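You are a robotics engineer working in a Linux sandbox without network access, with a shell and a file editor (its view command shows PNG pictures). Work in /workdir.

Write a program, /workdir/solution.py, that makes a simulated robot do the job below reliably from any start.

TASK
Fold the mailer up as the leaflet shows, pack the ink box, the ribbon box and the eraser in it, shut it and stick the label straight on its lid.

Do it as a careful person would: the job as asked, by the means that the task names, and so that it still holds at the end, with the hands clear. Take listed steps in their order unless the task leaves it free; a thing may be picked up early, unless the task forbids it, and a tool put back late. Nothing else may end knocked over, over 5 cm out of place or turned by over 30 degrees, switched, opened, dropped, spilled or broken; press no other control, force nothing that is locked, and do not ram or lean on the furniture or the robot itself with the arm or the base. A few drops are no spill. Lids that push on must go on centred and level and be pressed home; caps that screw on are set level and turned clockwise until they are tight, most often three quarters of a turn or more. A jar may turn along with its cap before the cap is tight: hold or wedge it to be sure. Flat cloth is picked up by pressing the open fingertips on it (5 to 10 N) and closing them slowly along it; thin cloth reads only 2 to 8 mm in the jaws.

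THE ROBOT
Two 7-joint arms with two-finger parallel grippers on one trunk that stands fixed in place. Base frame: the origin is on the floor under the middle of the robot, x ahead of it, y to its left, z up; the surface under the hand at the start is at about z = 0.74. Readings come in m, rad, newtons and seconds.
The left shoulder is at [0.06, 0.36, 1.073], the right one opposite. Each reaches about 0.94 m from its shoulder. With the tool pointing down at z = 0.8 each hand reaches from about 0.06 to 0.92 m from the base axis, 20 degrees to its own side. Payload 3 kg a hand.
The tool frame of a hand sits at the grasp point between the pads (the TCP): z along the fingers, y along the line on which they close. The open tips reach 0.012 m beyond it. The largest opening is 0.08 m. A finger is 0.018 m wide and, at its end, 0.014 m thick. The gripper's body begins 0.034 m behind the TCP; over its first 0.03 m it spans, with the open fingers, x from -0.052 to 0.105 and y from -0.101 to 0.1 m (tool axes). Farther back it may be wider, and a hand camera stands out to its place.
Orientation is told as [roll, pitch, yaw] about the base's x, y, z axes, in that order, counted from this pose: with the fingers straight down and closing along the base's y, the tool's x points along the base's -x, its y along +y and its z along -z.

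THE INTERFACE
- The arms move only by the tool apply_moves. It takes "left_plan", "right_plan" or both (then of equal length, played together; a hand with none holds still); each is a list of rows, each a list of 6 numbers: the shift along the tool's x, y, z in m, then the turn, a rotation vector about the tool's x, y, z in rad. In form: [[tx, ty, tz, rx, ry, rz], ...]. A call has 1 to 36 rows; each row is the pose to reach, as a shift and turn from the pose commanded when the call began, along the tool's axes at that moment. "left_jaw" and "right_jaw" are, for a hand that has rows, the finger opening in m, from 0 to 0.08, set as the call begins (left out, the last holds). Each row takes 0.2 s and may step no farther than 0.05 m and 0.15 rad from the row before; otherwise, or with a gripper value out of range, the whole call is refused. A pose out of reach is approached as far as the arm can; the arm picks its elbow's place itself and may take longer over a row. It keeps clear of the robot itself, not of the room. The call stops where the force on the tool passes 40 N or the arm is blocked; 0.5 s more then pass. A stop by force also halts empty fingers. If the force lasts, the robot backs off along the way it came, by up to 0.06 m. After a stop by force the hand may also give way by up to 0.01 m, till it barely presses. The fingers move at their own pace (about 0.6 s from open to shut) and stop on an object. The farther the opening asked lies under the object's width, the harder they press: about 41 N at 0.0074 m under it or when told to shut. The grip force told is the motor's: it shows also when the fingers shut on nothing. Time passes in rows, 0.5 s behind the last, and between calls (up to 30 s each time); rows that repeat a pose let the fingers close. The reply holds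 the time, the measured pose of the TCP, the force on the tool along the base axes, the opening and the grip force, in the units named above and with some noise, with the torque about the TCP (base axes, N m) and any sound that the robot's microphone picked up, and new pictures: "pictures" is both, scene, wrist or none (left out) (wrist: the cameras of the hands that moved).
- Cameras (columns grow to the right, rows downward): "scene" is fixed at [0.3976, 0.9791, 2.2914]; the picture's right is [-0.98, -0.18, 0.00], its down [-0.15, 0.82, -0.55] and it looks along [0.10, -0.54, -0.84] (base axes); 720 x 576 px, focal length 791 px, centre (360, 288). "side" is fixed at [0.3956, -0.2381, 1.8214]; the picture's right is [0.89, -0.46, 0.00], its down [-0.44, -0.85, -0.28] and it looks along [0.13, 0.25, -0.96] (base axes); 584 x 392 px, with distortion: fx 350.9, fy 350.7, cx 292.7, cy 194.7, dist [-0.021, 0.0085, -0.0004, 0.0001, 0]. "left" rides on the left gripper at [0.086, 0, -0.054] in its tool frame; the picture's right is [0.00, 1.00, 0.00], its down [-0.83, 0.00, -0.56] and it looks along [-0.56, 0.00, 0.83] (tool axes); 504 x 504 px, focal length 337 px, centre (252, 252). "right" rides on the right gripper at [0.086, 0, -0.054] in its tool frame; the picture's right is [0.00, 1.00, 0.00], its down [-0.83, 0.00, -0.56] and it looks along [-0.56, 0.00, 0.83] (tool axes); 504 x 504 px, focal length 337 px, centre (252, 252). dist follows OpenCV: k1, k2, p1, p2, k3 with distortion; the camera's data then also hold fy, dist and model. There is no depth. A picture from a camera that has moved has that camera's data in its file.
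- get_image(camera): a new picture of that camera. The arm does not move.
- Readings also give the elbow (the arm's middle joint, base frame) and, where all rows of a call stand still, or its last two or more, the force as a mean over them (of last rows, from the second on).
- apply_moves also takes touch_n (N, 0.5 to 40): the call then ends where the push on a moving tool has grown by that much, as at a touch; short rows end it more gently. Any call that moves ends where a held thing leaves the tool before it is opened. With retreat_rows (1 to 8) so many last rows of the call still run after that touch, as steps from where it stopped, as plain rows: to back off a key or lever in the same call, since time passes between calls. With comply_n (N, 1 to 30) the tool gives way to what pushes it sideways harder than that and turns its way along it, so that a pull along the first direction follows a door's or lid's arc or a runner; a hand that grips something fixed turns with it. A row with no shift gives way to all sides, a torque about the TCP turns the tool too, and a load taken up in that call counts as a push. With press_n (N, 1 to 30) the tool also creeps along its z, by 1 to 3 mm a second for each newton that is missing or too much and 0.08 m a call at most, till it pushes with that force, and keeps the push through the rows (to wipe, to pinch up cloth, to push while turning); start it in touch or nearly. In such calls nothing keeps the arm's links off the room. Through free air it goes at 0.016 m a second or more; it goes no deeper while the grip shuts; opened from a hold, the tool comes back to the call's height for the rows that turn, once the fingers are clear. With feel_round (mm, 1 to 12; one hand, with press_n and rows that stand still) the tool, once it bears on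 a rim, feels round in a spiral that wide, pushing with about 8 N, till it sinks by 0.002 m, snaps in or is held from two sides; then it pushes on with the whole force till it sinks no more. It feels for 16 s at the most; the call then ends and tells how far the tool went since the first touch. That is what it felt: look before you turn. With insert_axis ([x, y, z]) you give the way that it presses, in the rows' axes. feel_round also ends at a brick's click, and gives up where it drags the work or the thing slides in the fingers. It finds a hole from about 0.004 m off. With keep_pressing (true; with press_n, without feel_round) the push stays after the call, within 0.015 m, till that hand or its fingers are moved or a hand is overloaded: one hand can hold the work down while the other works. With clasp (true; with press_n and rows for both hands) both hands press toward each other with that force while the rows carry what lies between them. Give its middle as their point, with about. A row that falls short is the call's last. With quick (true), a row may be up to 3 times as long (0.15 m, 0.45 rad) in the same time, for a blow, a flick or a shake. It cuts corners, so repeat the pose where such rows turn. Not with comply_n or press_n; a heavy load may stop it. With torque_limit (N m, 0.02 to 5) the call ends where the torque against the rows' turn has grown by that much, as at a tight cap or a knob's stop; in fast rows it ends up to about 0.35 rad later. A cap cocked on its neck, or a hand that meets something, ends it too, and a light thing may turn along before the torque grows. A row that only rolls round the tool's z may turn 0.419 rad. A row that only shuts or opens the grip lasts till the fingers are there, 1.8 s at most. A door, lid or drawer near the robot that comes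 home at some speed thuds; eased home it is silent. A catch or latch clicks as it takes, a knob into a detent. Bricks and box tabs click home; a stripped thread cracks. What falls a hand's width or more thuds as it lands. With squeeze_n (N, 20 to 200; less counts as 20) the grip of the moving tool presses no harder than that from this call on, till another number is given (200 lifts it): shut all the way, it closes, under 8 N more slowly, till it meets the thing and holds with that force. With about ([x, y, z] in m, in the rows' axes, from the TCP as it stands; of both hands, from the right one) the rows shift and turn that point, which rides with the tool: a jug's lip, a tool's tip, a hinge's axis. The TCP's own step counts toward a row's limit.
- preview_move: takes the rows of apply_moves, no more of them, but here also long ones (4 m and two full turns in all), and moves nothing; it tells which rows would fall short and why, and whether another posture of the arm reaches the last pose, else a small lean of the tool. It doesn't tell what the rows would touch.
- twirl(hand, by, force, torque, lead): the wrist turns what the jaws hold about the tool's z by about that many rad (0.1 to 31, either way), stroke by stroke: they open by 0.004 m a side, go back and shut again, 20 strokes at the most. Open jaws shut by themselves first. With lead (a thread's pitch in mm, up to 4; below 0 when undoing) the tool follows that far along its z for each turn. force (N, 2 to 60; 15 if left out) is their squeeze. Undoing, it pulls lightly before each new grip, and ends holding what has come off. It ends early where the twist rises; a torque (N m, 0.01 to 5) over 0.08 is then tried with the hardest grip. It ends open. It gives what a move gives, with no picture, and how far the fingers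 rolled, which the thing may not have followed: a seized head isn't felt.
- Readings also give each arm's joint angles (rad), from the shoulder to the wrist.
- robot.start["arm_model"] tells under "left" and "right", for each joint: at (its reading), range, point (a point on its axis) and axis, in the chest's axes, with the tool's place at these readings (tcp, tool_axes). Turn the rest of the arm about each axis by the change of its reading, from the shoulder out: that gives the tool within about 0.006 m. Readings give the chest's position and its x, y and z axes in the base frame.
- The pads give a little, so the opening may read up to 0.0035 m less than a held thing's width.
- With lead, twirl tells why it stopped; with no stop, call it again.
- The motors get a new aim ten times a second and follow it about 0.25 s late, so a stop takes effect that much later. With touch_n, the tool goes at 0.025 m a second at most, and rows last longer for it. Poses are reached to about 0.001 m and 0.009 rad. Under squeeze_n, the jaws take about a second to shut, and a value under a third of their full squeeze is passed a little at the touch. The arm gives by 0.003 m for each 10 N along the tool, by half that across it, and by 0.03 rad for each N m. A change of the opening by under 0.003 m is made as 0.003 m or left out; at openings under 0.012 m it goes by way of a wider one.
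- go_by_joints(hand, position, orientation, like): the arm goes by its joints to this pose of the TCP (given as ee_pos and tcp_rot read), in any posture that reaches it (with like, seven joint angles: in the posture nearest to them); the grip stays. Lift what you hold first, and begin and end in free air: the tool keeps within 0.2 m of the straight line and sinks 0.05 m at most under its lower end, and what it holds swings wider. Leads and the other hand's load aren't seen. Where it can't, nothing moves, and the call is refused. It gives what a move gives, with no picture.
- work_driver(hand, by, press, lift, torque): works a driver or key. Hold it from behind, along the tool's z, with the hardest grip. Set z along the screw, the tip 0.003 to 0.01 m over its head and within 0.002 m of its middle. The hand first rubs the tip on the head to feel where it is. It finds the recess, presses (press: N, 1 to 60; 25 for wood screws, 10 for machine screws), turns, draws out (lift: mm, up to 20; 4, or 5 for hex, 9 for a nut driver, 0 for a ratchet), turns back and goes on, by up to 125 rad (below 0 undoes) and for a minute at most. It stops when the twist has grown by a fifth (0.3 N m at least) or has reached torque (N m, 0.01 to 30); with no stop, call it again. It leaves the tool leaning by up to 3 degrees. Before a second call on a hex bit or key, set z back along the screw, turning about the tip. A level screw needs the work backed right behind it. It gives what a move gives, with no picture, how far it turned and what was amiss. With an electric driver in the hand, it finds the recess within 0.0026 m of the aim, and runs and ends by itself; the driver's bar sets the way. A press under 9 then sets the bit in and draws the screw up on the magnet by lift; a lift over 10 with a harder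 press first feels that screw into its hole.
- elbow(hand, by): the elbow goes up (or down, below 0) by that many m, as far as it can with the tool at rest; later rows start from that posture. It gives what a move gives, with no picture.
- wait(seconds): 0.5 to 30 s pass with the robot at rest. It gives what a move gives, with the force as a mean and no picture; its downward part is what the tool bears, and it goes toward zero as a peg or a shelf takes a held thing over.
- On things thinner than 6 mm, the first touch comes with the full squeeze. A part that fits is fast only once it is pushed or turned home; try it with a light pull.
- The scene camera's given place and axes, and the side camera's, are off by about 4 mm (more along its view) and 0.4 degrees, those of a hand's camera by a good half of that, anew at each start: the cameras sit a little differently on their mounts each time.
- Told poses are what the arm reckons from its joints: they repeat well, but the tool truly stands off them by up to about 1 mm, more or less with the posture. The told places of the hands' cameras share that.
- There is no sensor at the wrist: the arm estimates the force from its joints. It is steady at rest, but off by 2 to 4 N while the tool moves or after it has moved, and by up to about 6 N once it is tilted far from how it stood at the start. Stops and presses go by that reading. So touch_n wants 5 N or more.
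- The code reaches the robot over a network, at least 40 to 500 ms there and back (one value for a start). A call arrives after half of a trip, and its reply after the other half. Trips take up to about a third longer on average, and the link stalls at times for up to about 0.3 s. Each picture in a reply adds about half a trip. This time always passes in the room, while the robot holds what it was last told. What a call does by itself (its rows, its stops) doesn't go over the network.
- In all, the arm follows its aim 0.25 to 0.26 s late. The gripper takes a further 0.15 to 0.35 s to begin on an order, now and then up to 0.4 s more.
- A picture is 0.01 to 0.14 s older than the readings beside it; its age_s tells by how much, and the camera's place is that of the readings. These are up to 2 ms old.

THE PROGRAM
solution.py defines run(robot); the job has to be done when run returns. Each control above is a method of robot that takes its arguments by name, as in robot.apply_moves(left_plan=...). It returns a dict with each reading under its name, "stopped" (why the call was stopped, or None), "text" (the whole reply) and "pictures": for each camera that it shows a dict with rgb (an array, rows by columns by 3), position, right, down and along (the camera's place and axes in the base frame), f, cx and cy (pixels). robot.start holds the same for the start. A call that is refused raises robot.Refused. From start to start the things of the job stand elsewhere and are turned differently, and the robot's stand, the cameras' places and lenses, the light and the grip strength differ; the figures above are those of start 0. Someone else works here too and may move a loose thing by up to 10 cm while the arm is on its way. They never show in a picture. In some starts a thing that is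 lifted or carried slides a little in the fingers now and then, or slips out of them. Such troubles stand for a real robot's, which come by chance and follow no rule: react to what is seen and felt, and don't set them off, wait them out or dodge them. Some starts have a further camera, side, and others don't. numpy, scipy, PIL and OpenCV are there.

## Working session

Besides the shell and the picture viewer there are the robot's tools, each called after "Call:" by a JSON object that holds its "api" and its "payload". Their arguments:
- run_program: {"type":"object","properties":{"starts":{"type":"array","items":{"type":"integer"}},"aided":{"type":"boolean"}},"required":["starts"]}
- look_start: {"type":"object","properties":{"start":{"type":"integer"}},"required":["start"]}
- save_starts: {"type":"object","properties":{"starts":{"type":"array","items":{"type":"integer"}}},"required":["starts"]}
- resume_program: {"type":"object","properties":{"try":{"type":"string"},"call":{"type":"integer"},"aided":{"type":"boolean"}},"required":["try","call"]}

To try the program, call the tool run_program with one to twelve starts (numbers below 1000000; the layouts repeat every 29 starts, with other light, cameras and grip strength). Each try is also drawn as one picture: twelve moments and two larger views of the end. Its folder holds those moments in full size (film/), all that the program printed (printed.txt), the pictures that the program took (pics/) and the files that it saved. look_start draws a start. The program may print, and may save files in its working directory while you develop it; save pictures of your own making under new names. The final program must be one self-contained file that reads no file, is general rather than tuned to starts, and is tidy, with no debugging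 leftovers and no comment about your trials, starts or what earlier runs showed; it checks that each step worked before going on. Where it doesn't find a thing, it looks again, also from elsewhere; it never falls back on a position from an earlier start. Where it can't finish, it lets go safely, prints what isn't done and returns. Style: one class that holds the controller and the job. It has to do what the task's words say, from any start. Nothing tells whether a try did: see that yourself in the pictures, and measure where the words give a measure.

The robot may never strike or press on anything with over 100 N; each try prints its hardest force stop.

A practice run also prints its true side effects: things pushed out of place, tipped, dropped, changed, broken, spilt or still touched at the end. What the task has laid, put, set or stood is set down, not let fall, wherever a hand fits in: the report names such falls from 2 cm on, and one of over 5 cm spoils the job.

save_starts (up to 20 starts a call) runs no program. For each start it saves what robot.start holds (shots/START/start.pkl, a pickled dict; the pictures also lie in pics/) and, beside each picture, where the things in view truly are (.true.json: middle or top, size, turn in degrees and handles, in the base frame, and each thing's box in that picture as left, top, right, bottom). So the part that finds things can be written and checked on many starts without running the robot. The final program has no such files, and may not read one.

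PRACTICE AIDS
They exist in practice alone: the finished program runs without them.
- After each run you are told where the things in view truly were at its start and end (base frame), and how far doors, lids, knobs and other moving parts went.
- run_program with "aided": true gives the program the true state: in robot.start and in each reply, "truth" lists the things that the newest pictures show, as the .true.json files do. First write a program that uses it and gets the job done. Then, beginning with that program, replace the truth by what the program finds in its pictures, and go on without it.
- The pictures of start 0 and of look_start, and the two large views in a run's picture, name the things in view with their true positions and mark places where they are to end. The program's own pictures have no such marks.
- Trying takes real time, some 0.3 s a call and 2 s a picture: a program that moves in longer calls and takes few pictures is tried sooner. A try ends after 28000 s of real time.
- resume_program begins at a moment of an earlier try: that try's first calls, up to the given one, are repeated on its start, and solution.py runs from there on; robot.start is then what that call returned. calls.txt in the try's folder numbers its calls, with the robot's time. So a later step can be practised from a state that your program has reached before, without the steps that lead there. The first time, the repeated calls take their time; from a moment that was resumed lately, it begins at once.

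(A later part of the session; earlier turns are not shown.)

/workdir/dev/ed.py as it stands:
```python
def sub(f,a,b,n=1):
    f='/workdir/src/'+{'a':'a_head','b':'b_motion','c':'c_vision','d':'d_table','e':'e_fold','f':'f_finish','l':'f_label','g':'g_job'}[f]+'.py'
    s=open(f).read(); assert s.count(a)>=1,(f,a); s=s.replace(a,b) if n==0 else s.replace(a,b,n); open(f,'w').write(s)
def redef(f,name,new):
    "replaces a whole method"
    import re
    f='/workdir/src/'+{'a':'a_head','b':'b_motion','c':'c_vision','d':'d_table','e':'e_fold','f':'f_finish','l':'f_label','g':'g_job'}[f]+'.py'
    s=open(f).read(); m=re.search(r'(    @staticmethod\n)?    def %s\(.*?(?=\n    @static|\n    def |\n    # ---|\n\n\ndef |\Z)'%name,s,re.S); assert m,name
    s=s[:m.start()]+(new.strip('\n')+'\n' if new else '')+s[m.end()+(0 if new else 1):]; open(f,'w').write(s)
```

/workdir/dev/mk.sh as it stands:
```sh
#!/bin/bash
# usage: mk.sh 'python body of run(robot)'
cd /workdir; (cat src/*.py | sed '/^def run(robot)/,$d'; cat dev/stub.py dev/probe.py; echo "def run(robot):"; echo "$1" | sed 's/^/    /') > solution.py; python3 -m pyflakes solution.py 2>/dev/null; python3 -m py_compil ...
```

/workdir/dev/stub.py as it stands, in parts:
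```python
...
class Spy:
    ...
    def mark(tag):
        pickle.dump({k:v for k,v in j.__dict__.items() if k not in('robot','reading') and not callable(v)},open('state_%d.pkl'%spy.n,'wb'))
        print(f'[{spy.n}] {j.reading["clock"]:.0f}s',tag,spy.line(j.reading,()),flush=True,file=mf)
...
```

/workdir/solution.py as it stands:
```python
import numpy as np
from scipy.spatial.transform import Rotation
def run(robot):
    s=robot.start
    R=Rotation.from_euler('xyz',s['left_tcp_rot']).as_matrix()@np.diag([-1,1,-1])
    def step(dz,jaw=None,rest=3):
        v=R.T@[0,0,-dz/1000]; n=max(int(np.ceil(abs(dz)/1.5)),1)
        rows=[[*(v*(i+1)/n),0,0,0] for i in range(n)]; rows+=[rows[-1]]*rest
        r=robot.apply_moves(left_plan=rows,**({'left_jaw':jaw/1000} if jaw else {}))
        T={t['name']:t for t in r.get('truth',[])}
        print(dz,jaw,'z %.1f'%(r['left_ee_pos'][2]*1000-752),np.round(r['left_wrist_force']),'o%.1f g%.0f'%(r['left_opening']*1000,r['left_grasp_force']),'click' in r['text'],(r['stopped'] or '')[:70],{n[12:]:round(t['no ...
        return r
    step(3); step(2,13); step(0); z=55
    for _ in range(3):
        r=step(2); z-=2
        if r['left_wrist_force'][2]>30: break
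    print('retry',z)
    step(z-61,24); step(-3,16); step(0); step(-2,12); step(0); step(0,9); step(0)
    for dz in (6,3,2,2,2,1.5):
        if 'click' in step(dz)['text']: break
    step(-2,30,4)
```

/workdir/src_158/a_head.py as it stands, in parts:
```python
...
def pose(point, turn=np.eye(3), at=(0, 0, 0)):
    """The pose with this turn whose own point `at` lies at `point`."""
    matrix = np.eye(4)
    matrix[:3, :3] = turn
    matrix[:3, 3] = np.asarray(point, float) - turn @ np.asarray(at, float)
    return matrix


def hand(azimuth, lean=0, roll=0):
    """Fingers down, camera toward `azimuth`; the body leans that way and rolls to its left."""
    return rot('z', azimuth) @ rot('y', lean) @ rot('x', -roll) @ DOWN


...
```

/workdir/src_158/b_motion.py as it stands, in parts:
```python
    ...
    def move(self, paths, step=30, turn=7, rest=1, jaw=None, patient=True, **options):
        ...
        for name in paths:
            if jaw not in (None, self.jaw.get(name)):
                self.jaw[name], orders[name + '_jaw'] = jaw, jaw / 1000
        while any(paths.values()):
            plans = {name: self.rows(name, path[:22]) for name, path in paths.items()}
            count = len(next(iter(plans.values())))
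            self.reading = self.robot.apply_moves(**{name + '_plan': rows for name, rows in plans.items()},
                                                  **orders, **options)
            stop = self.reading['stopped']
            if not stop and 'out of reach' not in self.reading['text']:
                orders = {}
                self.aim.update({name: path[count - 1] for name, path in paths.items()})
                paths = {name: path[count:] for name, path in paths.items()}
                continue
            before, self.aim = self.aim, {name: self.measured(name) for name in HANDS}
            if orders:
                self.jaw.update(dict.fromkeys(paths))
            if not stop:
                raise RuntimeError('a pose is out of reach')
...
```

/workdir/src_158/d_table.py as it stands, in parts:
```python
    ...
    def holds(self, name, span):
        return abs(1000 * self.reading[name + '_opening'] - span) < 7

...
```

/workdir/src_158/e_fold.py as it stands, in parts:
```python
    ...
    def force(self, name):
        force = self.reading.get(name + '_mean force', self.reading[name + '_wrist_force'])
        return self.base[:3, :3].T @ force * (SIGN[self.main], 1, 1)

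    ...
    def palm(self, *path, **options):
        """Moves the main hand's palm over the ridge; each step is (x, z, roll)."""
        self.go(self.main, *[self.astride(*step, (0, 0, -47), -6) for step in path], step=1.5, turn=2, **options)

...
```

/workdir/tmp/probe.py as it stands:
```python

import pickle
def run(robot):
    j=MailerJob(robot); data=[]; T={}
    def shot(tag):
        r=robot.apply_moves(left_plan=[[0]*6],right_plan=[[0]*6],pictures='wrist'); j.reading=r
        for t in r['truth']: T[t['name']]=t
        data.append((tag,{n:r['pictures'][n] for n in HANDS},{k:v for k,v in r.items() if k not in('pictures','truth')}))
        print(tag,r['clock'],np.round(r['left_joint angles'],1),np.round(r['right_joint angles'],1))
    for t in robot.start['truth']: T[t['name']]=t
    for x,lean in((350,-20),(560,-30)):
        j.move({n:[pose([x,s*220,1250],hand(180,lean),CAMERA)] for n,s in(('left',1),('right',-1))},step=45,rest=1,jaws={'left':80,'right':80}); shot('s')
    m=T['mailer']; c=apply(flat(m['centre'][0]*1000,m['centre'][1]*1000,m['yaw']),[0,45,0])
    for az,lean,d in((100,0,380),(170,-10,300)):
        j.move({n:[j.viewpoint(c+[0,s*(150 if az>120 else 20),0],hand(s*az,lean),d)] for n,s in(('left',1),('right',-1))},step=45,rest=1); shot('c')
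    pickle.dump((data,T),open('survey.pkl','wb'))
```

Call:
{"api": "resume_program", "payload": {"try": "158_start390", "call": 385, "aided": true}}

```text
start 390: the program ran to its end; ended at 947 s after 20 calls; force stops 1, the hardest at 40 N; side effects: mo box front is still touched; mo box left roll is still touched; picture: runs/162_start390/film.png
truly, at the start (base frame, m): mailer middle [0.443, 0.005, 0.741], turned -114.0 degrees; ink box middle [0.408, 0.339, 0.749], turned -128.0 degrees; mailer inside top [0.447, 0.003, 0.743], turned -114.0 degrees; ribbon box middle [0.634, 0.24, 0.748], turned 126.0 degrees; eraser middle [0.56, -0.211, 0.748], turned 24.0 degrees; label middle [0.553, -0.317, 0.799], turned -121.0 degrees; label feeder middle [0.585, -0.336, 0.775], turned -121.0 degrees; mailer right lid wing middle [0.547, -0.154, 0.741], turned to 0.0 degrees (shut 90.0, open 0.0); mailer tuck flap middle [0.656, -0.09, 0.741], turned to -0.0 degrees (shut 90.0, open 0.0); mailer lid middle [0.588, -0.06, 0.741], turned to -0.0 degrees (shut 90.0, open 0.0); mailer right back ear middle [0.469, -0.13, 0.741], turned to 0.0 degrees (shut 90.0, open 0.0); mailer back wall middle [0.516, -0.028, 0.741], turned to -0.0 degrees (shut 90.0, open 0.0); mailer left inner wall middle [0.518, 0.174, 0.741], turned to -0.0 degrees (shut 90.0, open 0.0); mailer right outer wall middle [0.394, -0.107, 0.741], turned to -0.0 degrees (shut 90.0, open 0.0); mailer right wall top middle [0.381, -0.136, 0.741], turned to -0.0 degrees (shut 90.0, open 0.0); mailer right inner wall middle [0.368, -0.164, 0.741], turned to -0.0 degrees (shut 90.0, open 0.0)
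truly, at the end (base frame, m): mailer middle [0.448, 0.071, 0.741], turned -88.0 degrees; ink box middle [0.429, 0.398, 0.749], turned -128.0 degrees; ribbon box middle [0.638, 0.292, 0.748], turned 127.0 degrees; label middle [0.553, -0.317, 0.799], turned -121.0 degrees; mailer left front ear middle [0.416, 0.161, 0.769], turned to 89.8 degrees (shut 90.0, open 0.0); mailer left outer wall middle [0.445, 0.165, 0.77], turned to 90.4 degrees (shut 90.0, open 0.0); mailer left inner wall middle [0.446, 0.158, 0.772], turned to 99.0 degrees (shut 90.0, open 0.0); mailer left wall top middle [0.445, 0.161, 0.799], turned to 81.4 degrees (shut 90.0, open 0.0); mailer left back ear middle [0.475, 0.162, 0.769], turned to 89.8 degrees (shut 90.0, open 0.0); mailer right outer wall middle [0.45, -0.022, 0.77], turned to 89.5 degrees (shut 90.0, open 0.0); mailer right wall top middle [0.45, -0.019, 0.799], turned to 88.6 degrees (shut 90.0, open 0.0); mailer front wall middle [0.396, 0.07, 0.77], turned to 89.9 degrees (shut 90.0, open 0.0); mailer back wall middle [0.5, 0.073, 0.77], turned to 89.2 degrees (shut 90.0, open 0.0); mailer left lid wing middle [0.521, 0.176, 0.843], turned to 0.0 degrees (shut 90.0, open 0.0); mailer lid middle [0.524, 0.073, 0.842], turned to -27.7 degrees (shut 90.0, open 0.0); mailer tuck flap middle [0.56, 0.074, 0.908], turned to -1.3 degrees (shut 90.0, open 0.0)
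truly, parts that move: mailer right lid wing turns from 90 (shut) to 0 (open) degrees: 0 at the start, 0 to 0 on the way, 0 at the end; mailer tuck flap turns from 90 (shut) to 0 (open) degrees: -0 at the start, -1.4 to -0 on the way, -1.3 at the end; mailer lid turns from 90 (shut) to 0 (open) degrees: -0 at the start, -27.8 to -0 on the way, -27.7 at the end; mailer right back ear turns from 90 (shut) to 0 (open) degrees: 0 at the start, 0 to 0 on the way, 0 at the end; mailer back wall turns from 90 (shut) to 0 (open) degrees: -0 at the start, -0 to 89.2 on the way, 89.2 at the end; mailer left inner wall turns from 90 (shut) to 0 (open) degrees: -0 at the start, -0 to 114 on the way, 99 at the end; mailer right outer wall turns from 90 (shut) to 0 (open) degrees: -0 at the start, -0 to 89.5 on the way, 89.5 at the end; mailer right wall top turns from 90 (shut) to 0 (open) degrees: -0 at the start, -0 to 88.7 on the way, 88.6 at the end
3 None z 19.1 [-6.  3. 22.] o9.1 g20 False  {'outer wall': 90, 'inner wall': 111, 'wall top': 69}
2 13 z 16.9 [-0. -1.  2.] o13.1 g0 False stopped in row 3 (left hand): the force on the tool passed its limit a {'outer wall': 90, 'inner wall': 109, 'wall top': 69}
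0 None z 16.9 [-0. -1.  2.] o13.1 g0 False  {'outer wall': 90, 'inner wall': 109, 'wall top': 69}
2 None z 16.8 [-2. -1.  5.] o13.1 g0 False  {'outer wall': 90, 'inner wall': 109, 'wall top': 70}
2 None z 16.6 [-3. -0. 10.] o13.1 g0 False  {'outer wall': 90, 'inner wall': 109, 'wall top': 70}
2 None z 16.7 [-4. -1. 15.] o13.1 g0 False  {'outer wall': 90, 'inner wall': 108, 'wall top': 70}
retry 49
-12 24 z 22.8 [ 1. -3. -3.] o24.3 g1 False  {'outer wall': 89, 'inner wall': 103, 'wall top': 64}
-3 16 z 24.9 [ 1. -3. -2.] o16.4 g0 False  {'inner wall': 109, 'outer wall': 90, 'wall top': 64}
0 None z 25.0 [ 1. -3. -2.] o16.4 g0 False  {'inner wall': 109, 'outer wall': 90, 'wall top': 64}
-2 12 z 27.0 [ 1. -4. -4.] o12.5 g0 False  {'inner wall': 111, 'outer wall': 90, 'wall top': 64}
0 None z 27.0 [ 2. -4. -4.] o12.5 g0 False  {'inner wall': 111, 'outer wall': 90, 'wall top': 64}
0 9 z 27.0 [ 1. -2. -2.] o9.5 g1 False  {'inner wall': 114, 'outer wall': 90, 'wall top': 65}
0 None z 27.0 [ 1. -2. -2.] o9.5 g1 False  {'inner wall': 114, 'outer wall': 90, 'wall top': 65}
6 None z 21.8 [ 1. -3.  1.] o9.3 g1 False  {'inner wall': 112, 'outer wall': 90, 'wall top': 68}
3 None z 18.7 [-1. -1. -0.] o9.3 g1 False  {'outer wall': 90, 'inner wall': 112, 'wall top': 68}
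2 None z 17.3 [-1. -2.  1.] o9.3 g1 False  {'outer wall': 90, 'inner wall': 112, 'wall top': 68}
2 None z 16.6 [-0.  0.  5.] o9.7 g2 False  {'outer wall': 90, 'inner wall': 106, 'wall top': 74}
2 None z 15.9 [-3.  0.  8.] o9.9 g2 False  {'outer wall': 90, 'inner wall': 101, 'wall top': 79}
1.5 None z 15.7 [-3.  2. 12.] o10.1 g3 True  {'outer wall': 90, 'inner wall': 100, 'wall top': 80}
-2 30 z 15.8 [-1. -1.  7.] o30.1 g0 False  {'outer wall': 90, 'inner wall': 99, 'wall top': 81}
```

```bash
cd /workdir; grep -n "click" src/*.py; sed -n 150,180p src/a_head.py
```

```text
src/e_fold.py:343:            if self.main == 'right' and 'click' not in self.reading['text']:
src/e_fold.py:345:            if 'click' in self.reading['text']:
src/e_fold.py:346:                self.mark('click')


class MailerJob:
    """The controller of both arms and the job that they do."""

    def __init__(self, robot):
        self.robot = robot
        self.reading = robot.start
        self.aim = {name: self.measured(name) for name in HANDS}
        self.jaw = {}
        self.mount = {name: np.eye(4) for name in HANDS}
        self.grey = {}
        self.brown = {name: np.array([0.23, -0.015]) for name in HANDS}
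        self.base = None
        self.main, self.other = 'right', 'left'
        self.items = {}
        self.label = self.way = self.grip = self.edge = self.room = self.footing = None
        self.awkward = set()
        self.angle = dict.fromkeys(HINGES, 0.0)
        self.creased = set()
        self.ajar = False
```

```bash
cd /workdir; cat > dev/e1.py <<'E'
from ed import *
redef('e','latch','''
    def press_ridge(self, x):
        """Presses on the ridge till the tab clicks into its slot or binds. At the first side the other hand drives the
        back wall on meanwhile, as a slanting ear would jam."""
        for z, y in ((60, 59.5), (57, 57), (55, 54.5), (53, 53), (51, 53), (49.5, 53)):
            if self.clicks or self.force(self.main)[2] > 29:
                break
            self.palm((x, z, 0), rest=3)
            if self.main == 'right' and not self.clicks:
                self.go(self.other, pose([-85, y, 46], hand(90, 35)), step=1.5, rest=2)

    def latch(self, x):
        """With the ridge flipped over at x, draws the inner wall in and presses its tab into the base's slot. Too tight
        a pinch binds the wall and too loose a one misses the slot, so the pinch is varied till the tab clicks."""
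        self.clicks = 0
        self.palm((x - 4, 61, 0), jaw=24, rest=3)
        self.palm((x - 1, 64, 0), jaw=16, rest=3)
        for pinch in (8.5, 9, 8):
            for gap in (12, pinch):
                self.palm((x, 66, 0), jaw=gap, rest=3)
            if not self.holds(self.main, 9):
                raise RuntimeError('the side wall did not fold over the ears')
            self.press_ridge(x)
            self.mark('click' if self.clicks else 'NO CLICK')
            if self.clicks:
                break
            self.palm((x, 64, 0), rest=2)
        self.palm((x, 58, 0), jaw=30, rest=4)
        self.palm((x, 54, 0), rest=2)
''')
sub('a',"        self.ajar = False\n","        self.clicks = 0\n        self.ajar = False\n")
sub('b',"            stop = self.reading['stopped']\n","            stop = self.reading['stopped']\n            self.clicks += 'click' in self.reading['text']\n")
E
cd dev; python3 e1.py; cd ..; grep -h -i click runs/159_start39*/log.txt | sed 's/.*|//' | sort | uniq -c; grep -l -i click runs/1[45]*/log.txt | head -30 | xargs grep -h -i click | awk '{print $3}' | sort | uniq -c; dev/mk.sh 'dev(robot,ALL[:4])'
```

```text
      6  heard: click
      1 latch.nudge
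     43 latch.palm
```

Call:
{"api": "run_program", "payload": {"starts": [384,390,393,398,362,380,387,391], "aided": true}}

```text
start 384: the program ran to its end; ended at 831 s after 366 calls; force stops 1, the hardest at 40 N; side effects: none; picture: runs/163_start384/film.png
truly, at the start (base frame, m): mailer middle [0.363, 0.064, 0.741], turned -100.0 degrees; ink box middle [0.329, 0.321, 0.749], turned 30.0 degrees; mailer inside top [0.366, 0.064, 0.743], turned -100.0 degrees; ribbon box middle [0.566, 0.289, 0.748], turned -138.0 degrees; eraser middle [0.325, -0.27, 0.748], turned 105.0 degrees; label middle [0.449, -0.319, 0.799], turned -118.0 degrees; mailer left inner wall middle [0.395, 0.246, 0.741], turned to -0.0 degrees (shut 90.0, open 0.0); mailer left wall top middle [0.389, 0.216, 0.741], turned to -0.0 degrees (shut 90.0, open 0.0); mailer left back ear middle [0.46, 0.161, 0.741], turned to 0.0 degrees (shut 90.0, open 0.0); mailer left outer wall middle [0.384, 0.185, 0.741], turned to -0.0 degrees (shut 90.0, open 0.0); leaflet middle [0.835, -0.104, 0.873], turned -77.0 degrees; mailer left lid wing middle [0.537, 0.138, 0.741], turned to 0.0 degrees (shut 90.0, open 0.0); label feeder middle [0.482, -0.337, 0.775], turned -118.0 degrees; mailer left front ear middle [0.305, 0.189, 0.741], turned to -0.0 degrees (shut 90.0, open 0.0); mailer right lid wing middle [0.501, -0.064, 0.741], turned to 0.0 degrees (shut 90.0, open 0.0); mailer back wall middle [0.441, 0.05, 0.741], turned to -0.0 degrees (shut 90.0, open 0.0)
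truly, at the end (base frame, m): mailer middle [0.385, 0.04, 0.741], turned -88.0 degrees; ink box middle [0.43, 0.371, 0.749], turned 30.0 degrees; mailer inside top [0.389, 0.04, 0.743], turned -88.0 degrees; ribbon box middle [0.566, 0.289, 0.748], turned -138.0 degrees; eraser middle [0.559, -0.23, 0.748], turned 105.0 degrees; label middle [0.449, -0.319, 0.799], turned -118.0 degrees; mailer left lid wing middle [0.458, 0.145, 0.843], turned to 0.0 degrees (shut 90.0, open 0.0); mailer right lid wing middle [0.464, -0.06, 0.843], turned to -0.8 degrees (shut 90.0, open 0.0); mailer tuck flap middle [0.497, 0.044, 0.908], turned to -1.4 degrees (shut 90.0, open 0.0); mailer left wall top middle [0.382, 0.13, 0.799], turned to 88.8 degrees (shut 90.0, open 0.0); mailer right wall top middle [0.387, -0.05, 0.799], turned to 88.6 degrees (shut 90.0, open 0.0); mailer lid middle [0.461, 0.042, 0.842], turned to -27.9 degrees (shut 90.0, open 0.0); mailer left back ear middle [0.411, 0.131, 0.769], turned to 89.4 degrees (shut 90.0, open 0.0); mailer right back ear middle [0.417, -0.049, 0.769], turned to 89.4 degrees (shut 90.0, open 0.0); mailer left outer wall middle [0.382, 0.134, 0.77], turned to 89.5 degrees (shut 90.0, open 0.0); mailer right outer wall middle [0.388, -0.053, 0.77], turned to 89.5 degrees (shut 90.0, open 0.0)
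truly, parts that move: mailer left inner wall turns from 90 (shut) to 0 (open) degrees: -0 at the start, -0 to 154.5 on the way, 90.5 at the end; mailer left wall top turns from 90 (shut) to 0 (open) degrees: -0 at the start, -1.5 to 90.1 on the way, 88.8 at the end; mailer left back ear turns from 90 (shut) to 0 (open) degrees: 0 at the start, -0.1 to 152 on the way, 89.4 at the end; mailer left outer wall turns from 90 (shut) to 0 (open) degrees: -0 at the start, -0 to 90.5 on the way, 89.5 at the end; mailer left lid wing turns from 90 (shut) to 0 (open) degrees: 0 at the start, 0 to 0 on the way, 0 at the end; mailer left front ear turns from 90 (shut) to 0 (open) degrees: -0 at the start, -35.9 to 147.1 on the way, 89.4 at the end; mailer right lid wing turns from 90 (shut) to 0 (open) degrees: 0 at the start, -0.9 to 0 on the way, -0.8 at the end; mailer back wall turns from 90 (shut) to 0 (open) degrees: -0 at the start, -0 to 89.7 on the way, 89.2 at the end

start 390: the program ran to its end; ended at 842 s after 360 calls; force stops 0; side effects: none; picture: runs/163_start390/film.png
truly, at the start (base frame, m): mailer middle [0.443, 0.005, 0.741], turned -114.0 degrees; ink box middle [0.408, 0.339, 0.749], turned -128.0 degrees; mailer inside top [0.447, 0.003, 0.743], turned -114.0 degrees; ribbon box middle [0.634, 0.24, 0.748], turned 126.0 degrees; eraser middle [0.56, -0.211, 0.748], turned 24.0 degrees; label middle [0.553, -0.317, 0.799], turned -121.0 degrees; label feeder middle [0.585, -0.336, 0.775], turned -121.0 degrees; mailer right lid wing middle [0.547, -0.154, 0.741], turned to 0.0 degrees (shut 90.0, open 0.0); mailer tuck flap middle [0.656, -0.09, 0.741], turned to -0.0 degrees (shut 90.0, open 0.0); mailer lid middle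 [0.588, -0.06, 0.741], turned to -0.0 degrees (shut 90.0, open 0.0); mailer right back ear middle [0.469, -0.13, 0.741], turned to 0.0 degrees (shut 90.0, open 0.0); mailer back wall middle [0.516, -0.028, 0.741], turned to -0.0 degrees (shut 90.0, open 0.0); mailer left inner wall middle [0.518, 0.174, 0.741], turned to -0.0 degrees (shut 90.0, open 0.0); mailer right outer wall middle [0.394, -0.107, 0.741], turned to -0.0 degrees (shut 90.0, open 0.0); mailer right wall top middle [0.381, -0.136, 0.741], turned to -0.0 degrees (shut 90.0, open 0.0); mailer right inner wall middle [0.368, -0.164, 0.741], turned to -0.0 degrees (shut 90.0, open 0.0)
truly, at the end (base frame, m): mailer middle [0.444, 0.07, 0.741], turned -89.0 degrees; ink box middle [0.429, 0.398, 0.749], turned -128.0 degrees; mailer inside top [0.448, 0.07, 0.743], turned -89.0 degrees; ribbon box middle [0.639, 0.292, 0.748], turned 126.0 degrees; eraser middle [0.421, -0.291, 0.748], turned 24.0 degrees; label middle [0.553, -0.317, 0.799], turned -121.0 degrees; mailer right lid wing middle [0.522, -0.032, 0.843], turned to -0.7 degrees (shut 90.0, open 0.0); mailer left lid wing middle [0.519, 0.173, 0.843], turned to -0.3 degrees (shut 90.0, open 0.0); mailer tuck flap middle [0.556, 0.071, 0.908], turned to -1.4 degrees (shut 90.0, open 0.0); mailer right wall top middle [0.445, -0.021, 0.799], turned to 88.2 degrees (shut 90.0, open 0.0); mailer left wall top middle [0.443, 0.16, 0.799], turned to 88.4 degrees (shut 90.0, open 0.0); mailer lid middle [0.52, 0.071, 0.842], turned to -27.8 degrees (shut 90.0, open 0.0); mailer right back ear middle [0.475, -0.02, 0.769], turned to 89.4 degrees (shut 90.0, open 0.0); mailer left back ear middle [0.472, 0.16, 0.769], turned to 89.4 degrees (shut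 90.0, open 0.0); mailer right outer wall middle [0.445, -0.024, 0.77], turned to 89.5 degrees (shut 90.0, open 0.0); mailer left outer wall middle [0.443, 0.163, 0.77], turned to 89.5 degrees (shut 90.0, open 0.0)
truly, parts that move: mailer right lid wing turns from 90 (shut) to 0 (open) degrees: 0 at the start, -0.8 to 0 on the way, -0.7 at the end; mailer tuck flap turns from 90 (shut) to 0 (open) degrees: -0 at the start, -2.7 to 9.2 on the way, -1.4 at the end; mailer lid turns from 90 (shut) to 0 (open) degrees: -0 at the start, -57.9 to 47.4 on the way, -27.8 at the end; mailer right back ear turns from 90 (shut) to 0 (open) degrees: 0 at the start, 0 to 147.2 on the way, 89.4 at the end; mailer back wall turns from 90 (shut) to 0 (open) degrees: -0 at the start, -0 to 89.3 on the way, 89.3 at the end; mailer left inner wall turns from 90 (shut) to 0 (open) degrees: -0 at the start, -0 to 154.5 on the way, 90.9 at the end; mailer right outer wall turns from 90 (shut) to 0 (open) degrees: -0 at the start, -0 to 90.6 on the way, 89.5 at the end; mailer right wall top turns from 90 (shut) to 0 (open) degrees: -0 at the start, -0.6 to 90 on the way, 88.2 at the end

start 393: the program ran to its end; ended at 833 s after 370 calls; force stops 2, the hardest at 46 N; side effects: none; picture: runs/163_start393/film.png
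truly, at the start (base frame, m): mailer middle [0.454, -0.014, 0.741], turned -85.0 degrees; ink box middle [0.584, 0.256, 0.749], turned -146.0 degrees; mailer inside top [0.458, -0.014, 0.743], turned -85.0 degrees; ribbon box middle [0.611, 0.391, 0.748], turned 67.0 degrees; eraser middle [0.57, -0.343, 0.748], turned -16.0 degrees; label middle [0.652, -0.261, 0.799], turned -79.0 degrees; mailer left inner wall middle [0.439, 0.17, 0.741], turned to -0.0 degrees (shut 90.0, open 0.0); label feeder middle [0.689, -0.254, 0.775], turned -79.0 degrees; mailer left wall top middle [0.441, 0.139, 0.741], turned to -0.0 degrees (shut 90.0, open 0.0); mailer left back ear middle [0.523, 0.104, 0.741], turned to 0.0 degrees (shut 90.0, open 0.0); mailer left lid wing middle [0.604, 0.101, 0.741], turned to 0.0 degrees (shut 90.0, open 0.0); mailer right inner wall middle [0.469, -0.198, 0.741], turned to -0.0 degrees (shut 90.0, open 0.0); mailer left outer wall middle [0.444, 0.108, 0.741], turned to -0.0 degrees (shut 90.0, open 0.0); mailer right wall top middle [0.467, -0.167, 0.741], turned to -0.0 degrees (shut 90.0, open 0.0); mailer right back ear middle [0.542, -0.12, 0.741], turned to 0.0 degrees (shut 90.0, open 0.0); mailer right outer wall middle [0.464, -0.136, 0.741], turned to -0.0 degrees (shut 90.0, open 0.0)
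truly, at the end (base frame, m): mailer middle [0.486, 0.062, 0.741], turned -86.0 degrees; ink box middle [0.671, 0.301, 0.749], turned -146.0 degrees; mailer inside top [0.49, 0.063, 0.743], turned -86.0 degrees; ribbon box middle [0.611, 0.391, 0.748], turned 67.0 degrees; eraser middle [0.57, -0.343, 0.748], turned -16.0 degrees; label middle [0.652, -0.261, 0.799], turned -79.0 degrees; mailer left lid wing middle [0.555, 0.17, 0.843], turned to -0.2 degrees (shut 90.0, open 0.0); mailer right lid wing middle [0.568, -0.035, 0.843], turned to -0.5 degrees (shut 90.0, open 0.0); mailer tuck flap middle [0.596, 0.07, 0.909], turned to -1.3 degrees (shut 90.0, open 0.0); mailer left wall top middle [0.48, 0.153, 0.799], turned to 89.1 degrees (shut 90.0, open 0.0); mailer right wall top middle [0.492, -0.028, 0.799], turned to 88.0 degrees (shut 90.0, open 0.0); mailer lid middle [0.561, 0.067, 0.843], turned to -26.9 degrees (shut 90.0, open 0.0); mailer left back ear middle [0.509, 0.154, 0.769], turned to 89.4 degrees (shut 90.0, open 0.0); mailer left outer wall middle [0.48, 0.156, 0.77], turned to 89.5 degrees (shut 90.0, open 0.0); mailer right back ear middle [0.521, -0.026, 0.769], turned to 89.4 degrees (shut 90.0, open 0.0); mailer left inner wall middle [0.48, 0.149, 0.771], turned to 90.1 degrees (shut 90.0, open 0.0)
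truly, parts that move: mailer left inner wall turns from 90 (shut) to 0 (open) degrees: -0 at the start, -0 to 154.5 on the way, 90.1 at the end; mailer left wall top turns from 90 (shut) to 0 (open) degrees: -0 at the start, -0.8 to 90.4 on the way, 89.1 at the end; mailer left back ear turns from 90 (shut) to 0 (open) degrees: 0 at the start, 0 to 148.1 on the way, 89.4 at the end; mailer left lid wing turns from 90 (shut) to 0 (open) degrees: 0 at the start, -0.3 to 0 on the way, -0.2 at the end; mailer right inner wall turns from 90 (shut) to 0 (open) degrees: -0 at the start, -0.1 to 154.6 on the way, 91.3 at the end; mailer left outer wall turns from 90 (shut) to 0 (open) degrees: -0 at the start, -0 to 90.3 on the way, 89.5 at the end; mailer right wall top turns from 90 (shut) to 0 (open) degrees: -0 at the start, -1.5 to 90 on the way, 88 at the end; mailer right back ear turns from 90 (shut) to 0 (open) degrees: 0 at the start, 0 to 145.3 on the way, 89.4 at the end
trouble: stopped in row 18 (left hand): the force on the tool passed its limit at 40 N (the readings are from after the stop); the commanded pose is now the measured one

start 398: the program ran to its end; ended at 814 s after 355 calls; force stops 0; side effects: none; picture: runs/163_start398/film.png
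truly, at the start (base frame, m): mailer middle [0.463, -0.05, 0.741], turned -19.0 degrees; ink box middle [0.431, 0.293, 0.749], turned -175.0 degrees; mailer inside top [0.465, -0.046, 0.743], turned -19.0 degrees; ribbon box middle [0.598, 0.248, 0.748], turned -90.0 degrees; eraser middle [0.61, -0.281, 0.748], turned -3.0 degrees; label middle [0.481, -0.416, 0.799], turned -74.0 degrees; label feeder middle [0.517, -0.406, 0.775], turned -74.0 degrees; mailer tuck flap middle [0.538, 0.171, 0.741], turned to -0.0 degrees (shut 90.0, open 0.0); mailer lid middle [0.514, 0.1, 0.741], turned to -0.0 degrees (shut 90.0, open 0.0); mailer left lid wing middle [0.417, 0.133, 0.741], turned to 0.0 degrees (shut 90.0, open 0.0); mailer right front ear middle [0.545, -0.16, 0.741], turned to -0.0 degrees (shut 90.0, open 0.0); mailer back wall middle [0.489, 0.026, 0.741], turned to -0.0 degrees (shut 90.0, open 0.0); mailer right lid wing middle [0.612, 0.068, 0.741], turned to 0.0 degrees (shut 90.0, open 0.0); mailer left back ear middle [0.382, 0.06, 0.741], turned to 0.0 degrees (shut 90.0, open 0.0); mailer right back ear middle [0.595, -0.012, 0.741], turned to 0.0 degrees (shut 90.0, open 0.0); mailer right inner wall middle [0.638, -0.109, 0.741], turned to -0.0 degrees (shut 90.0, open 0.0)
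truly, at the end (base frame, m): mailer middle [0.456, 0.04, 0.741], turned -90.0 degrees; ink box middle [0.429, 0.36, 0.749], turned -177.0 degrees; mailer inside top [0.46, 0.04, 0.743], turned -90.0 degrees; ribbon box middle [0.62, 0.28, 0.748], turned -90.0 degrees; eraser middle [0.61, -0.281, 0.748], turned -3.0 degrees; label middle [0.481, -0.416, 0.799], turned -74.0 degrees; mailer right lid wing middle [0.532, -0.063, 0.843], turned to -0.3 degrees (shut 90.0, open 0.0); mailer left lid wing middle [0.533, 0.142, 0.843], turned to 0.0 degrees (shut 90.0, open 0.0); mailer tuck flap middle [0.569, 0.04, 0.908], turned to -1.4 degrees (shut 90.0, open 0.0); mailer right wall top middle [0.456, -0.05, 0.799], turned to 88.0 degrees (shut 90.0, open 0.0); mailer left wall top middle [0.457, 0.13, 0.799], turned to 89.5 degrees (shut 90.0, open 0.0); mailer lid middle [0.532, 0.04, 0.842], turned to -27.8 degrees (shut 90.0, open 0.0); mailer right back ear middle [0.485, -0.05, 0.769], turned to 89.4 degrees (shut 90.0, open 0.0); mailer left back ear middle [0.486, 0.13, 0.769], turned to 89.4 degrees (shut 90.0, open 0.0); mailer right outer wall middle [0.456, -0.053, 0.77], turned to 89.5 degrees (shut 90.0, open 0.0); mailer left outer wall middle [0.457, 0.134, 0.77], turned to 89.5 degrees (shut 90.0, open 0.0)
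truly, parts that move: mailer tuck flap turns from 90 (shut) to 0 (open) degrees: -0 at the start, -2.6 to 8.5 on the way, -1.4 at the end; mailer lid turns from 90 (shut) to 0 (open) degrees: -0 at the start, -58.2 to 33.4 on the way, -27.8 at the end; mailer left lid wing turns from 90 (shut) to 0 (open) degrees: 0 at the start, 0 to 0 on the way, 0 at the end; mailer right front ear turns from 90 (shut) to 0 (open) degrees: -0 at the start, -34.2 to 146.9 on the way, 89.4 at the end; mailer back wall turns from 90 (shut) to 0 (open) degrees: -0 at the start, -0 to 89.3 on the way, 89.3 at the end; mailer right lid wing turns from 90 (shut) to 0 (open) degrees: 0 at the start, -0.3 to 0.2 on the way, -0.3 at the end; mailer left back ear turns from 90 (shut) to 0 (open) degrees: 0 at the start, -1.4 to 149.2 on the way, 89.4 at the end; mailer right back ear turns from 90 (shut) to 0 (open) degrees: 0 at the start, -1.4 to 146.1 on the way, 89.4 at the end

start 362: the program ran to its end; ended at 799 s after 373 calls; force stops 0; side effects: none; picture: runs/163_start362/film.png
truly, at the start (base frame, m): mailer middle [0.488, 0.113, 0.741], turned 155.0 degrees; ink box middle [0.525, 0.386, 0.749], turned -8.0 degrees; mailer inside top [0.486, 0.109, 0.743], turned 155.0 degrees; ribbon box middle [0.374, 0.342, 0.748], turned 57.0 degrees; eraser middle [0.431, -0.217, 0.748], turned 18.0 degrees; label middle [0.549, -0.191, 0.799], turned -124.0 degrees; mailer left lid wing middle [0.513, -0.074, 0.741], turned to 0.0 degrees (shut 90.0, open 0.0); label feeder middle [0.58, -0.212, 0.775], turned -124.0 degrees; mailer left back ear middle [0.556, -0.006, 0.741], turned to 0.0 degrees (shut 90.0, open 0.0); mailer lid middle [0.42,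 -0.03, 0.741], turned to -0.0 degrees (shut 90.0, open 0.0); mailer tuck flap middle [0.389, -0.098, 0.741], turned to -0.0 degrees (shut 90.0, open 0.0); mailer back wall middle [0.454, 0.04, 0.741], turned to -0.0 degrees (shut 90.0, open 0.0); mailer left outer wall middle [0.598, 0.061, 0.741], turned to -0.0 degrees (shut 90.0, open 0.0); mailer left wall top middle [0.627, 0.048, 0.741], turned to -0.0 degrees (shut 90.0, open 0.0); mailer left inner wall middle [0.655, 0.035, 0.741], turned to -0.0 degrees (shut 90.0, open 0.0); mailer front wall middle [0.521, 0.185, 0.741], turned to 0.0 degrees (shut 90.0, open 0.0)
truly, at the end (base frame, m): mailer middle [0.454, 0.159, 0.741], turned -89.0 degrees; ink box middle [0.59, 0.41, 0.749], turned -8.0 degrees; mailer inside top [0.458, 0.159, 0.743], turned -89.0 degrees; ribbon box middle [0.41, 0.5, 0.748], turned 58.0 degrees; eraser middle [0.431, -0.217, 0.748], turned 18.0 degrees; label middle [0.549, -0.191, 0.799], turned -124.0 degrees; mailer left lid wing middle [0.528, 0.263, 0.843], turned to 0.1 degrees (shut 90.0, open 0.0); mailer right lid wing middle [0.531, 0.058, 0.843], turned to -0.0 degrees (shut 90.0, open 0.0); mailer tuck flap middle [0.565, 0.161, 0.908], turned to -1.4 degrees (shut 90.0, open 0.0); mailer left wall top middle [0.452, 0.25, 0.799], turned to 88.8 degrees (shut 90.0, open 0.0); mailer right wall top middle [0.455, 0.069, 0.799], turned to 87.7 degrees (shut 90.0, open 0.0); mailer lid middle [0.529, 0.161, 0.843], turned to -27.2 degrees (shut 90.0, open 0.0); mailer left back ear middle [0.481, 0.25, 0.769], turned to 89.4 degrees (shut 90.0, open 0.0); mailer right back ear middle [0.485, 0.07, 0.769], turned to 89.4 degrees (shut 90.0, open 0.0); mailer left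 outer wall middle [0.452, 0.253, 0.77], turned to 89.5 degrees (shut 90.0, open 0.0); mailer right outer wall middle [0.455, 0.066, 0.77], turned to 89.5 degrees (shut 90.0, open 0.0)
truly, parts that move: mailer left lid wing turns from 90 (shut) to 0 (open) degrees: 0 at the start, 0 to 0.1 on the way, 0.1 at the end; mailer left back ear turns from 90 (shut) to 0 (open) degrees: 0 at the start, -1.4 to 149.2 on the way, 89.4 at the end; mailer lid turns from 90 (shut) to 0 (open) degrees: -0 at the start, -57.6 to 33.4 on the way, -27.2 at the end; mailer tuck flap turns from 90 (shut) to 0 (open) degrees: -0 at the start, -2.5 to 9.1 on the way, -1.4 at the end; mailer back wall turns from 90 (shut) to 0 (open) degrees: -0 at the start, -0 to 91.1 on the way, 89.3 at the end; mailer left outer wall turns from 90 (shut) to 0 (open) degrees: -0 at the start, -0.2 to 90.5 on the way, 89.5 at the end; mailer left wall top turns from 90 (shut) to 0 (open) degrees: -0 at the start, -0.5 to 90.1 on the way, 88.8 at the end; mailer left inner wall turns from 90 (shut) to 0 (open) degrees: -0 at the start, -0 to 154.4 on the way, 90.5 at the end

start 380: the program ran to its end; ended at 749 s after 356 calls; force stops 0; side effects: none; picture: runs/163_start380/film.png
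truly, at the start (base frame, m): mailer middle [0.555, 0.04, 0.741], turned -76.0 degrees; ink box middle [0.466, 0.297, 0.749], turned -122.0 degrees; mailer inside top [0.558, 0.041, 0.743], turned -76.0 degrees; ribbon box middle [0.593, 0.362, 0.748], turned 146.0 degrees; eraser middle [0.466, -0.362, 0.748], turned -115.0 degrees; label middle [0.744, -0.151, 0.799], turned -110.0 degrees; mailer left inner wall middle [0.511, 0.219, 0.741], turned to -0.0 degrees (shut 90.0, open 0.0); mailer left wall top middle [0.518, 0.189, 0.741], turned to -0.0 degrees (shut 90.0, open 0.0); mailer right inner wall middle [0.598, -0.14, 0.741], turned to -0.0 degrees (shut 90.0, open 0.0); mailer right wall top middle [0.591, -0.11, 0.741], turned to -0.0 degrees (shut 90.0, open 0.0); mailer left outer wall middle [0.526, 0.158, 0.741], turned to -0.0 degrees (shut 90.0, open 0.0); mailer right outer wall middle [0.584, -0.079, 0.741], turned to -0.0 degrees (shut 90.0, open 0.0); mailer left front ear middle [0.452, 0.13, 0.741], turned to -0.0 degrees (shut 90.0, open 0.0); mailer right front ear middle [0.505, -0.088, 0.741], turned to -0.0 degrees (shut 90.0, open 0.0); mailer right back ear middle [0.658, -0.051, 0.741], turned to 0.0 degrees (shut 90.0, open 0.0); mailer left back ear middle [0.604, 0.168, 0.741], turned to 0.0 degrees (shut 90.0, open 0.0)
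truly, at the end (base frame, m): mailer middle [0.547, 0.172, 0.741], turned -89.0 degrees; ink box middle [0.465, 0.49, 0.749], turned -121.0 degrees; mailer inside top [0.551, 0.172, 0.743], turned -89.0 degrees; ribbon box middle [0.659, 0.421, 0.748], turned 146.0 degrees; eraser middle [0.466, -0.362, 0.748], turned -115.0 degrees; label middle [0.744, -0.151, 0.799], turned -110.0 degrees; mailer left lid wing middle [0.621, 0.276, 0.843], turned to 0.0 degrees (shut 90.0, open 0.0); mailer right lid wing middle [0.624, 0.071, 0.843], turned to 0.0 degrees (shut 90.0, open 0.0); mailer tuck flap middle [0.658, 0.174, 0.908], turned to -1.4 degrees (shut 90.0, open 0.0); mailer left wall top middle [0.545, 0.262, 0.798], turned to 91.0 degrees (shut 90.0, open 0.0); mailer right wall top middle [0.548, 0.082, 0.799], turned to 88.3 degrees (shut 90.0, open 0.0); mailer lid middle [0.623, 0.173, 0.843], turned to -27.3 degrees (shut 90.0, open 0.0); mailer left back ear middle [0.575, 0.263, 0.769], turned to 89.4 degrees (shut 90.0, open 0.0); mailer right back ear middle [0.578, 0.083, 0.769], turned to 89.4 degrees (shut 90.0, open 0.0); mailer left outer wall middle [0.545, 0.266, 0.77], turned to 89.5 degrees (shut 90.0, open 0.0); mailer right outer wall middle [0.548, 0.079, 0.77], turned to 89.5 degrees (shut 90.0, open 0.0)
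truly, parts that move: mailer left inner wall turns from 90 (shut) to 0 (open) degrees: -0 at the start, -0 to 154.5 on the way, 88.2 at the end; mailer left wall top turns from 90 (shut) to 0 (open) degrees: -0 at the start, -0.5 to 91.1 on the way, 91 at the end; mailer right inner wall turns from 90 (shut) to 0 (open) degrees: -0 at the start, -0.1 to 154.5 on the way, 91 at the end; mailer right wall top turns from 90 (shut) to 0 (open) degrees: -0 at the start, -1.5 to 89.8 on the way, 88.3 at the end; mailer left outer wall turns from 90 (shut) to 0 (open) degrees: -0 at the start, -0 to 90.5 on the way, 89.5 at the end; mailer right outer wall turns from 90 (shut) to 0 (open) degrees: -0 at the start, -0.1 to 90.4 on the way, 89.5 at the end; mailer left front ear turns from 90 (shut) to 0 (open) degrees: -0 at the start, -42.3 to 148.5 on the way, 89.4 at the end; mailer right front ear turns from 90 (shut) to 0 (open) degrees: -0 at the start, -42.3 to 147.5 on the way, 89.4 at the end

start 387: the program ran to its end; ended at 722 s after 345 calls; force stops 0; side effects: none; picture: runs/163_start387/film.png
truly, at the start (base frame, m): mailer middle [0.545, 0.076, 0.741], turned 171.0 degrees; ink box middle [0.402, 0.272, 0.749], turned -20.0 degrees; mailer inside top [0.544, 0.072, 0.743], turned 171.0 degrees; ribbon box middle [0.539, 0.277, 0.748], turned -94.0 degrees; eraser middle [0.421, -0.369, 0.748], turned 63.0 degrees; label middle [0.693, -0.199, 0.799], turned -120.0 degrees; label feeder middle [0.726, -0.218, 0.775], turned -120.0 degrees; mailer front wall middle [0.558, 0.155, 0.741], turned to 0.0 degrees (shut 90.0, open 0.0); mailer left front ear middle [0.668, 0.135, 0.741], turned to -0.0 degrees (shut 90.0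, open 0.0); mailer tuck flap middle [0.507, -0.154, 0.741], turned to -0.0 degrees (shut 90.0, open 0.0); mailer left lid wing middle [0.62, -0.097, 0.741], turned to 0.0 degrees (shut 90.0, open 0.0); mailer right front ear middle [0.447, 0.172, 0.741], turned to -0.0 degrees (shut 90.0, open 0.0); mailer lid middle [0.519, -0.08, 0.741], turned to -0.0 degrees (shut 90.0, open 0.0); mailer left outer wall middle [0.665, 0.056, 0.741], turned to -0.0 degrees (shut 90.0, open 0.0); mailer left back ear middle [0.643, -0.02, 0.741], turned to 0.0 degrees (shut 90.0, open 0.0); mailer left wall top middle [0.696, 0.051, 0.741], turned to -0.0 degrees (shut 90.0, open 0.0)
truly, at the end (base frame, m): mailer middle [0.49, 0.121, 0.741], turned -89.0 degrees; ink box middle [0.42, 0.451, 0.749], turned -20.0 degrees; mailer inside top [0.494, 0.121, 0.743], turned -89.0 degrees; ribbon box middle [0.61, 0.39, 0.748], turned -94.0 degrees; eraser middle [0.421, -0.369, 0.748], turned 63.0 degrees; label middle [0.693, -0.199, 0.799], turned -120.0 degrees; mailer right lid wing middle [0.568, 0.02, 0.843], turned to -0.2 degrees (shut 90.0, open 0.0); mailer left lid wing middle [0.563, 0.225, 0.843], turned to 0.1 degrees (shut 90.0, open 0.0); mailer tuck flap middle [0.601, 0.124, 0.909], turned to -1.4 degrees (shut 90.0, open 0.0); mailer right wall top middle [0.492, 0.031, 0.799], turned to 87.8 degrees (shut 90.0, open 0.0); mailer left wall top middle [0.488, 0.211, 0.799], turned to 88.4 degrees (shut 90.0, open 0.0); mailer lid middle [0.565, 0.123, 0.843], turned to -27.0 degrees (shut 90.0, open 0.0); mailer right back ear middle [0.522, 0.032, 0.769], turned to 89.4 degrees (shut 90.0, open 0.0); mailer right outer wall middle [0.492, 0.028, 0.77], turned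 to 89.5 degrees (shut 90.0, open 0.0); mailer left back ear middle [0.517, 0.212, 0.769], turned to 89.4 degrees (shut 90.0, open 0.0); mailer right inner wall middle [0.492, 0.035, 0.771], turned to 91.5 degrees (shut 90.0, open 0.0)
truly, parts that move: mailer front wall turns from 90 (shut) to 0 (open) degrees: 0 at the start, 0 to 150.6 on the way, 89.8 at the end; mailer left front ear turns from 90 (shut) to 0 (open) degrees: -0 at the start, -33.2 to 144.4 on the way, 89.4 at the end; mailer tuck flap turns from 90 (shut) to 0 (open) degrees: -0 at the start, -2.6 to 9 on the way, -1.4 at the end; mailer left lid wing turns from 90 (shut) to 0 (open) degrees: 0 at the start, 0 to 0.1 on the way, 0.1 at the end; mailer right front ear turns from 90 (shut) to 0 (open) degrees: -0 at the start, -33.2 to 147.2 on the way, 89.4 at the end; mailer lid turns from 90 (shut) to 0 (open) degrees: -0 at the start, -57.7 to 38.3 on the way, -27 at the end; mailer left outer wall turns from 90 (shut) to 0 (open) degrees: -0 at the start, -0 to 90.3 on the way, 89.5 at the end; mailer left back ear turns from 90 (shut) to 0 (open) degrees: 0 at the start, 0 to 147.7 on the way, 89.4 at the end

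start 391: the program ran to its end; ended at 821 s after 369 calls; force stops 0; side effects: none; picture: runs/163_start391/film.png
truly, at the start (base frame, m): mailer middle [0.488, 0.113, 0.741], turned 155.0 degrees; ink box middle [0.525, 0.386, 0.749], turned -8.0 degrees; mailer inside top [0.486, 0.109, 0.743], turned 155.0 degrees; ribbon box middle [0.374, 0.342, 0.748], turned 57.0 degrees; eraser middle [0.431, -0.217, 0.748], turned 18.0 degrees; label middle [0.549, -0.191, 0.799], turned -124.0 degrees; label feeder middle [0.58, -0.212, 0.775], turned -124.0 degrees; mailer left lid wing middle [0.513, -0.074, 0.741], turned to 0.0 degrees (shut 90.0, open 0.0); mailer left back ear middle [0.556, -0.006, 0.741], turned to 0.0 degrees (shut 90.0, open 0.0); mailer lid middle [0.42, -0.03, 0.741], turned to -0.0 degrees (shut 90.0, open 0.0); mailer tuck flap middle [0.389, -0.098, 0.741], turned to -0.0 degrees (shut 90.0, open 0.0); mailer back wall middle [0.454, 0.04, 0.741], turned to -0.0 degrees (shut 90.0, open 0.0); mailer left outer wall middle [0.598, 0.061, 0.741], turned to -0.0 degrees (shut 90.0, open 0.0); mailer left wall top middle [0.627, 0.048, 0.741], turned to -0.0 degrees (shut 90.0, open 0.0); mailer left inner wall middle [0.655, 0.035, 0.741], turned to -0.0 degrees (shut 90.0, open 0.0); mailer front wall middle [0.521, 0.185, 0.741], turned to 0.0 degrees (shut 90.0, open 0.0)
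truly, at the end (base frame, m): mailer middle [0.454, 0.158, 0.741], turned -89.0 degrees; ink box middle [0.581, 0.411, 0.749], turned -7.0 degrees; mailer inside top [0.458, 0.158, 0.743], turned -89.0 degrees; ribbon box middle [0.41, 0.491, 0.748], turned 57.0 degrees; eraser middle [0.431, -0.217, 0.748], turned 18.0 degrees; label middle [0.549, -0.192, 0.799], turned -124.0 degrees; mailer left lid wing middle [0.527, 0.262, 0.843], turned to 0.1 degrees (shut 90.0, open 0.0); mailer right lid wing middle [0.532, 0.057, 0.843], turned to -0.2 degrees (shut 90.0, open 0.0); mailer tuck flap middle [0.565, 0.16, 0.908], turned to -1.4 degrees (shut 90.0, open 0.0); mailer right wall top middle [0.456, 0.067, 0.799], turned to 87.8 degrees (shut 90.0, open 0.0); mailer left wall top middle [0.452, 0.248, 0.799], turned to 88.8 degrees (shut 90.0, open 0.0); mailer lid middle [0.53, 0.159, 0.843], turned to -27.5 degrees (shut 90.0, open 0.0); mailer left back ear middle [0.481, 0.248, 0.769], turned to 89.4 degrees (shut 90.0, open 0.0); mailer right back ear middle [0.485, 0.068, 0.769], turned to 89.4 degrees (shut 90.0, open 0.0); mailer right outer wall middle [0.456, 0.064, 0.77], turned to 89.5 degrees (shut 90.0, open 0.0); mailer left outer wall middle [0.452, 0.251, 0.77], turned to 89.5 degrees (shut 90.0, open 0.0)
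truly, parts that move: mailer left lid wing turns from 90 (shut) to 0 (open) degrees: 0 at the start, 0 to 0.1 on the way, 0.1 at the end; mailer left back ear turns from 90 (shut) to 0 (open) degrees: 0 at the start, 0 to 149.5 on the way, 89.4 at the end; mailer lid turns from 90 (shut) to 0 (open) degrees: -0 at the start, -58.1 to 38.7 on the way, -27.5 at the end; mailer tuck flap turns from 90 (shut) to 0 (open) degrees: -0 at the start, -2.5 to 8.6 on the way, -1.4 at the end; mailer back wall turns from 90 (shut) to 0 (open) degrees: -0 at the start, -0 to 89.7 on the way, 89.3 at the end; mailer left outer wall turns from 90 (shut) to 0 (open) degrees: -0 at the start, -0 to 90.4 on the way, 89.5 at the end; mailer left wall top turns from 90 (shut) to 0 (open) degrees: -0 at the start, -0.5 to 90.1 on the way, 88.8 at the end; mailer left inner wall turns from 90 (shut) to 0 (open) degrees: -0 at the start, -0 to 154.5 on the way, 90.5 at the end
```

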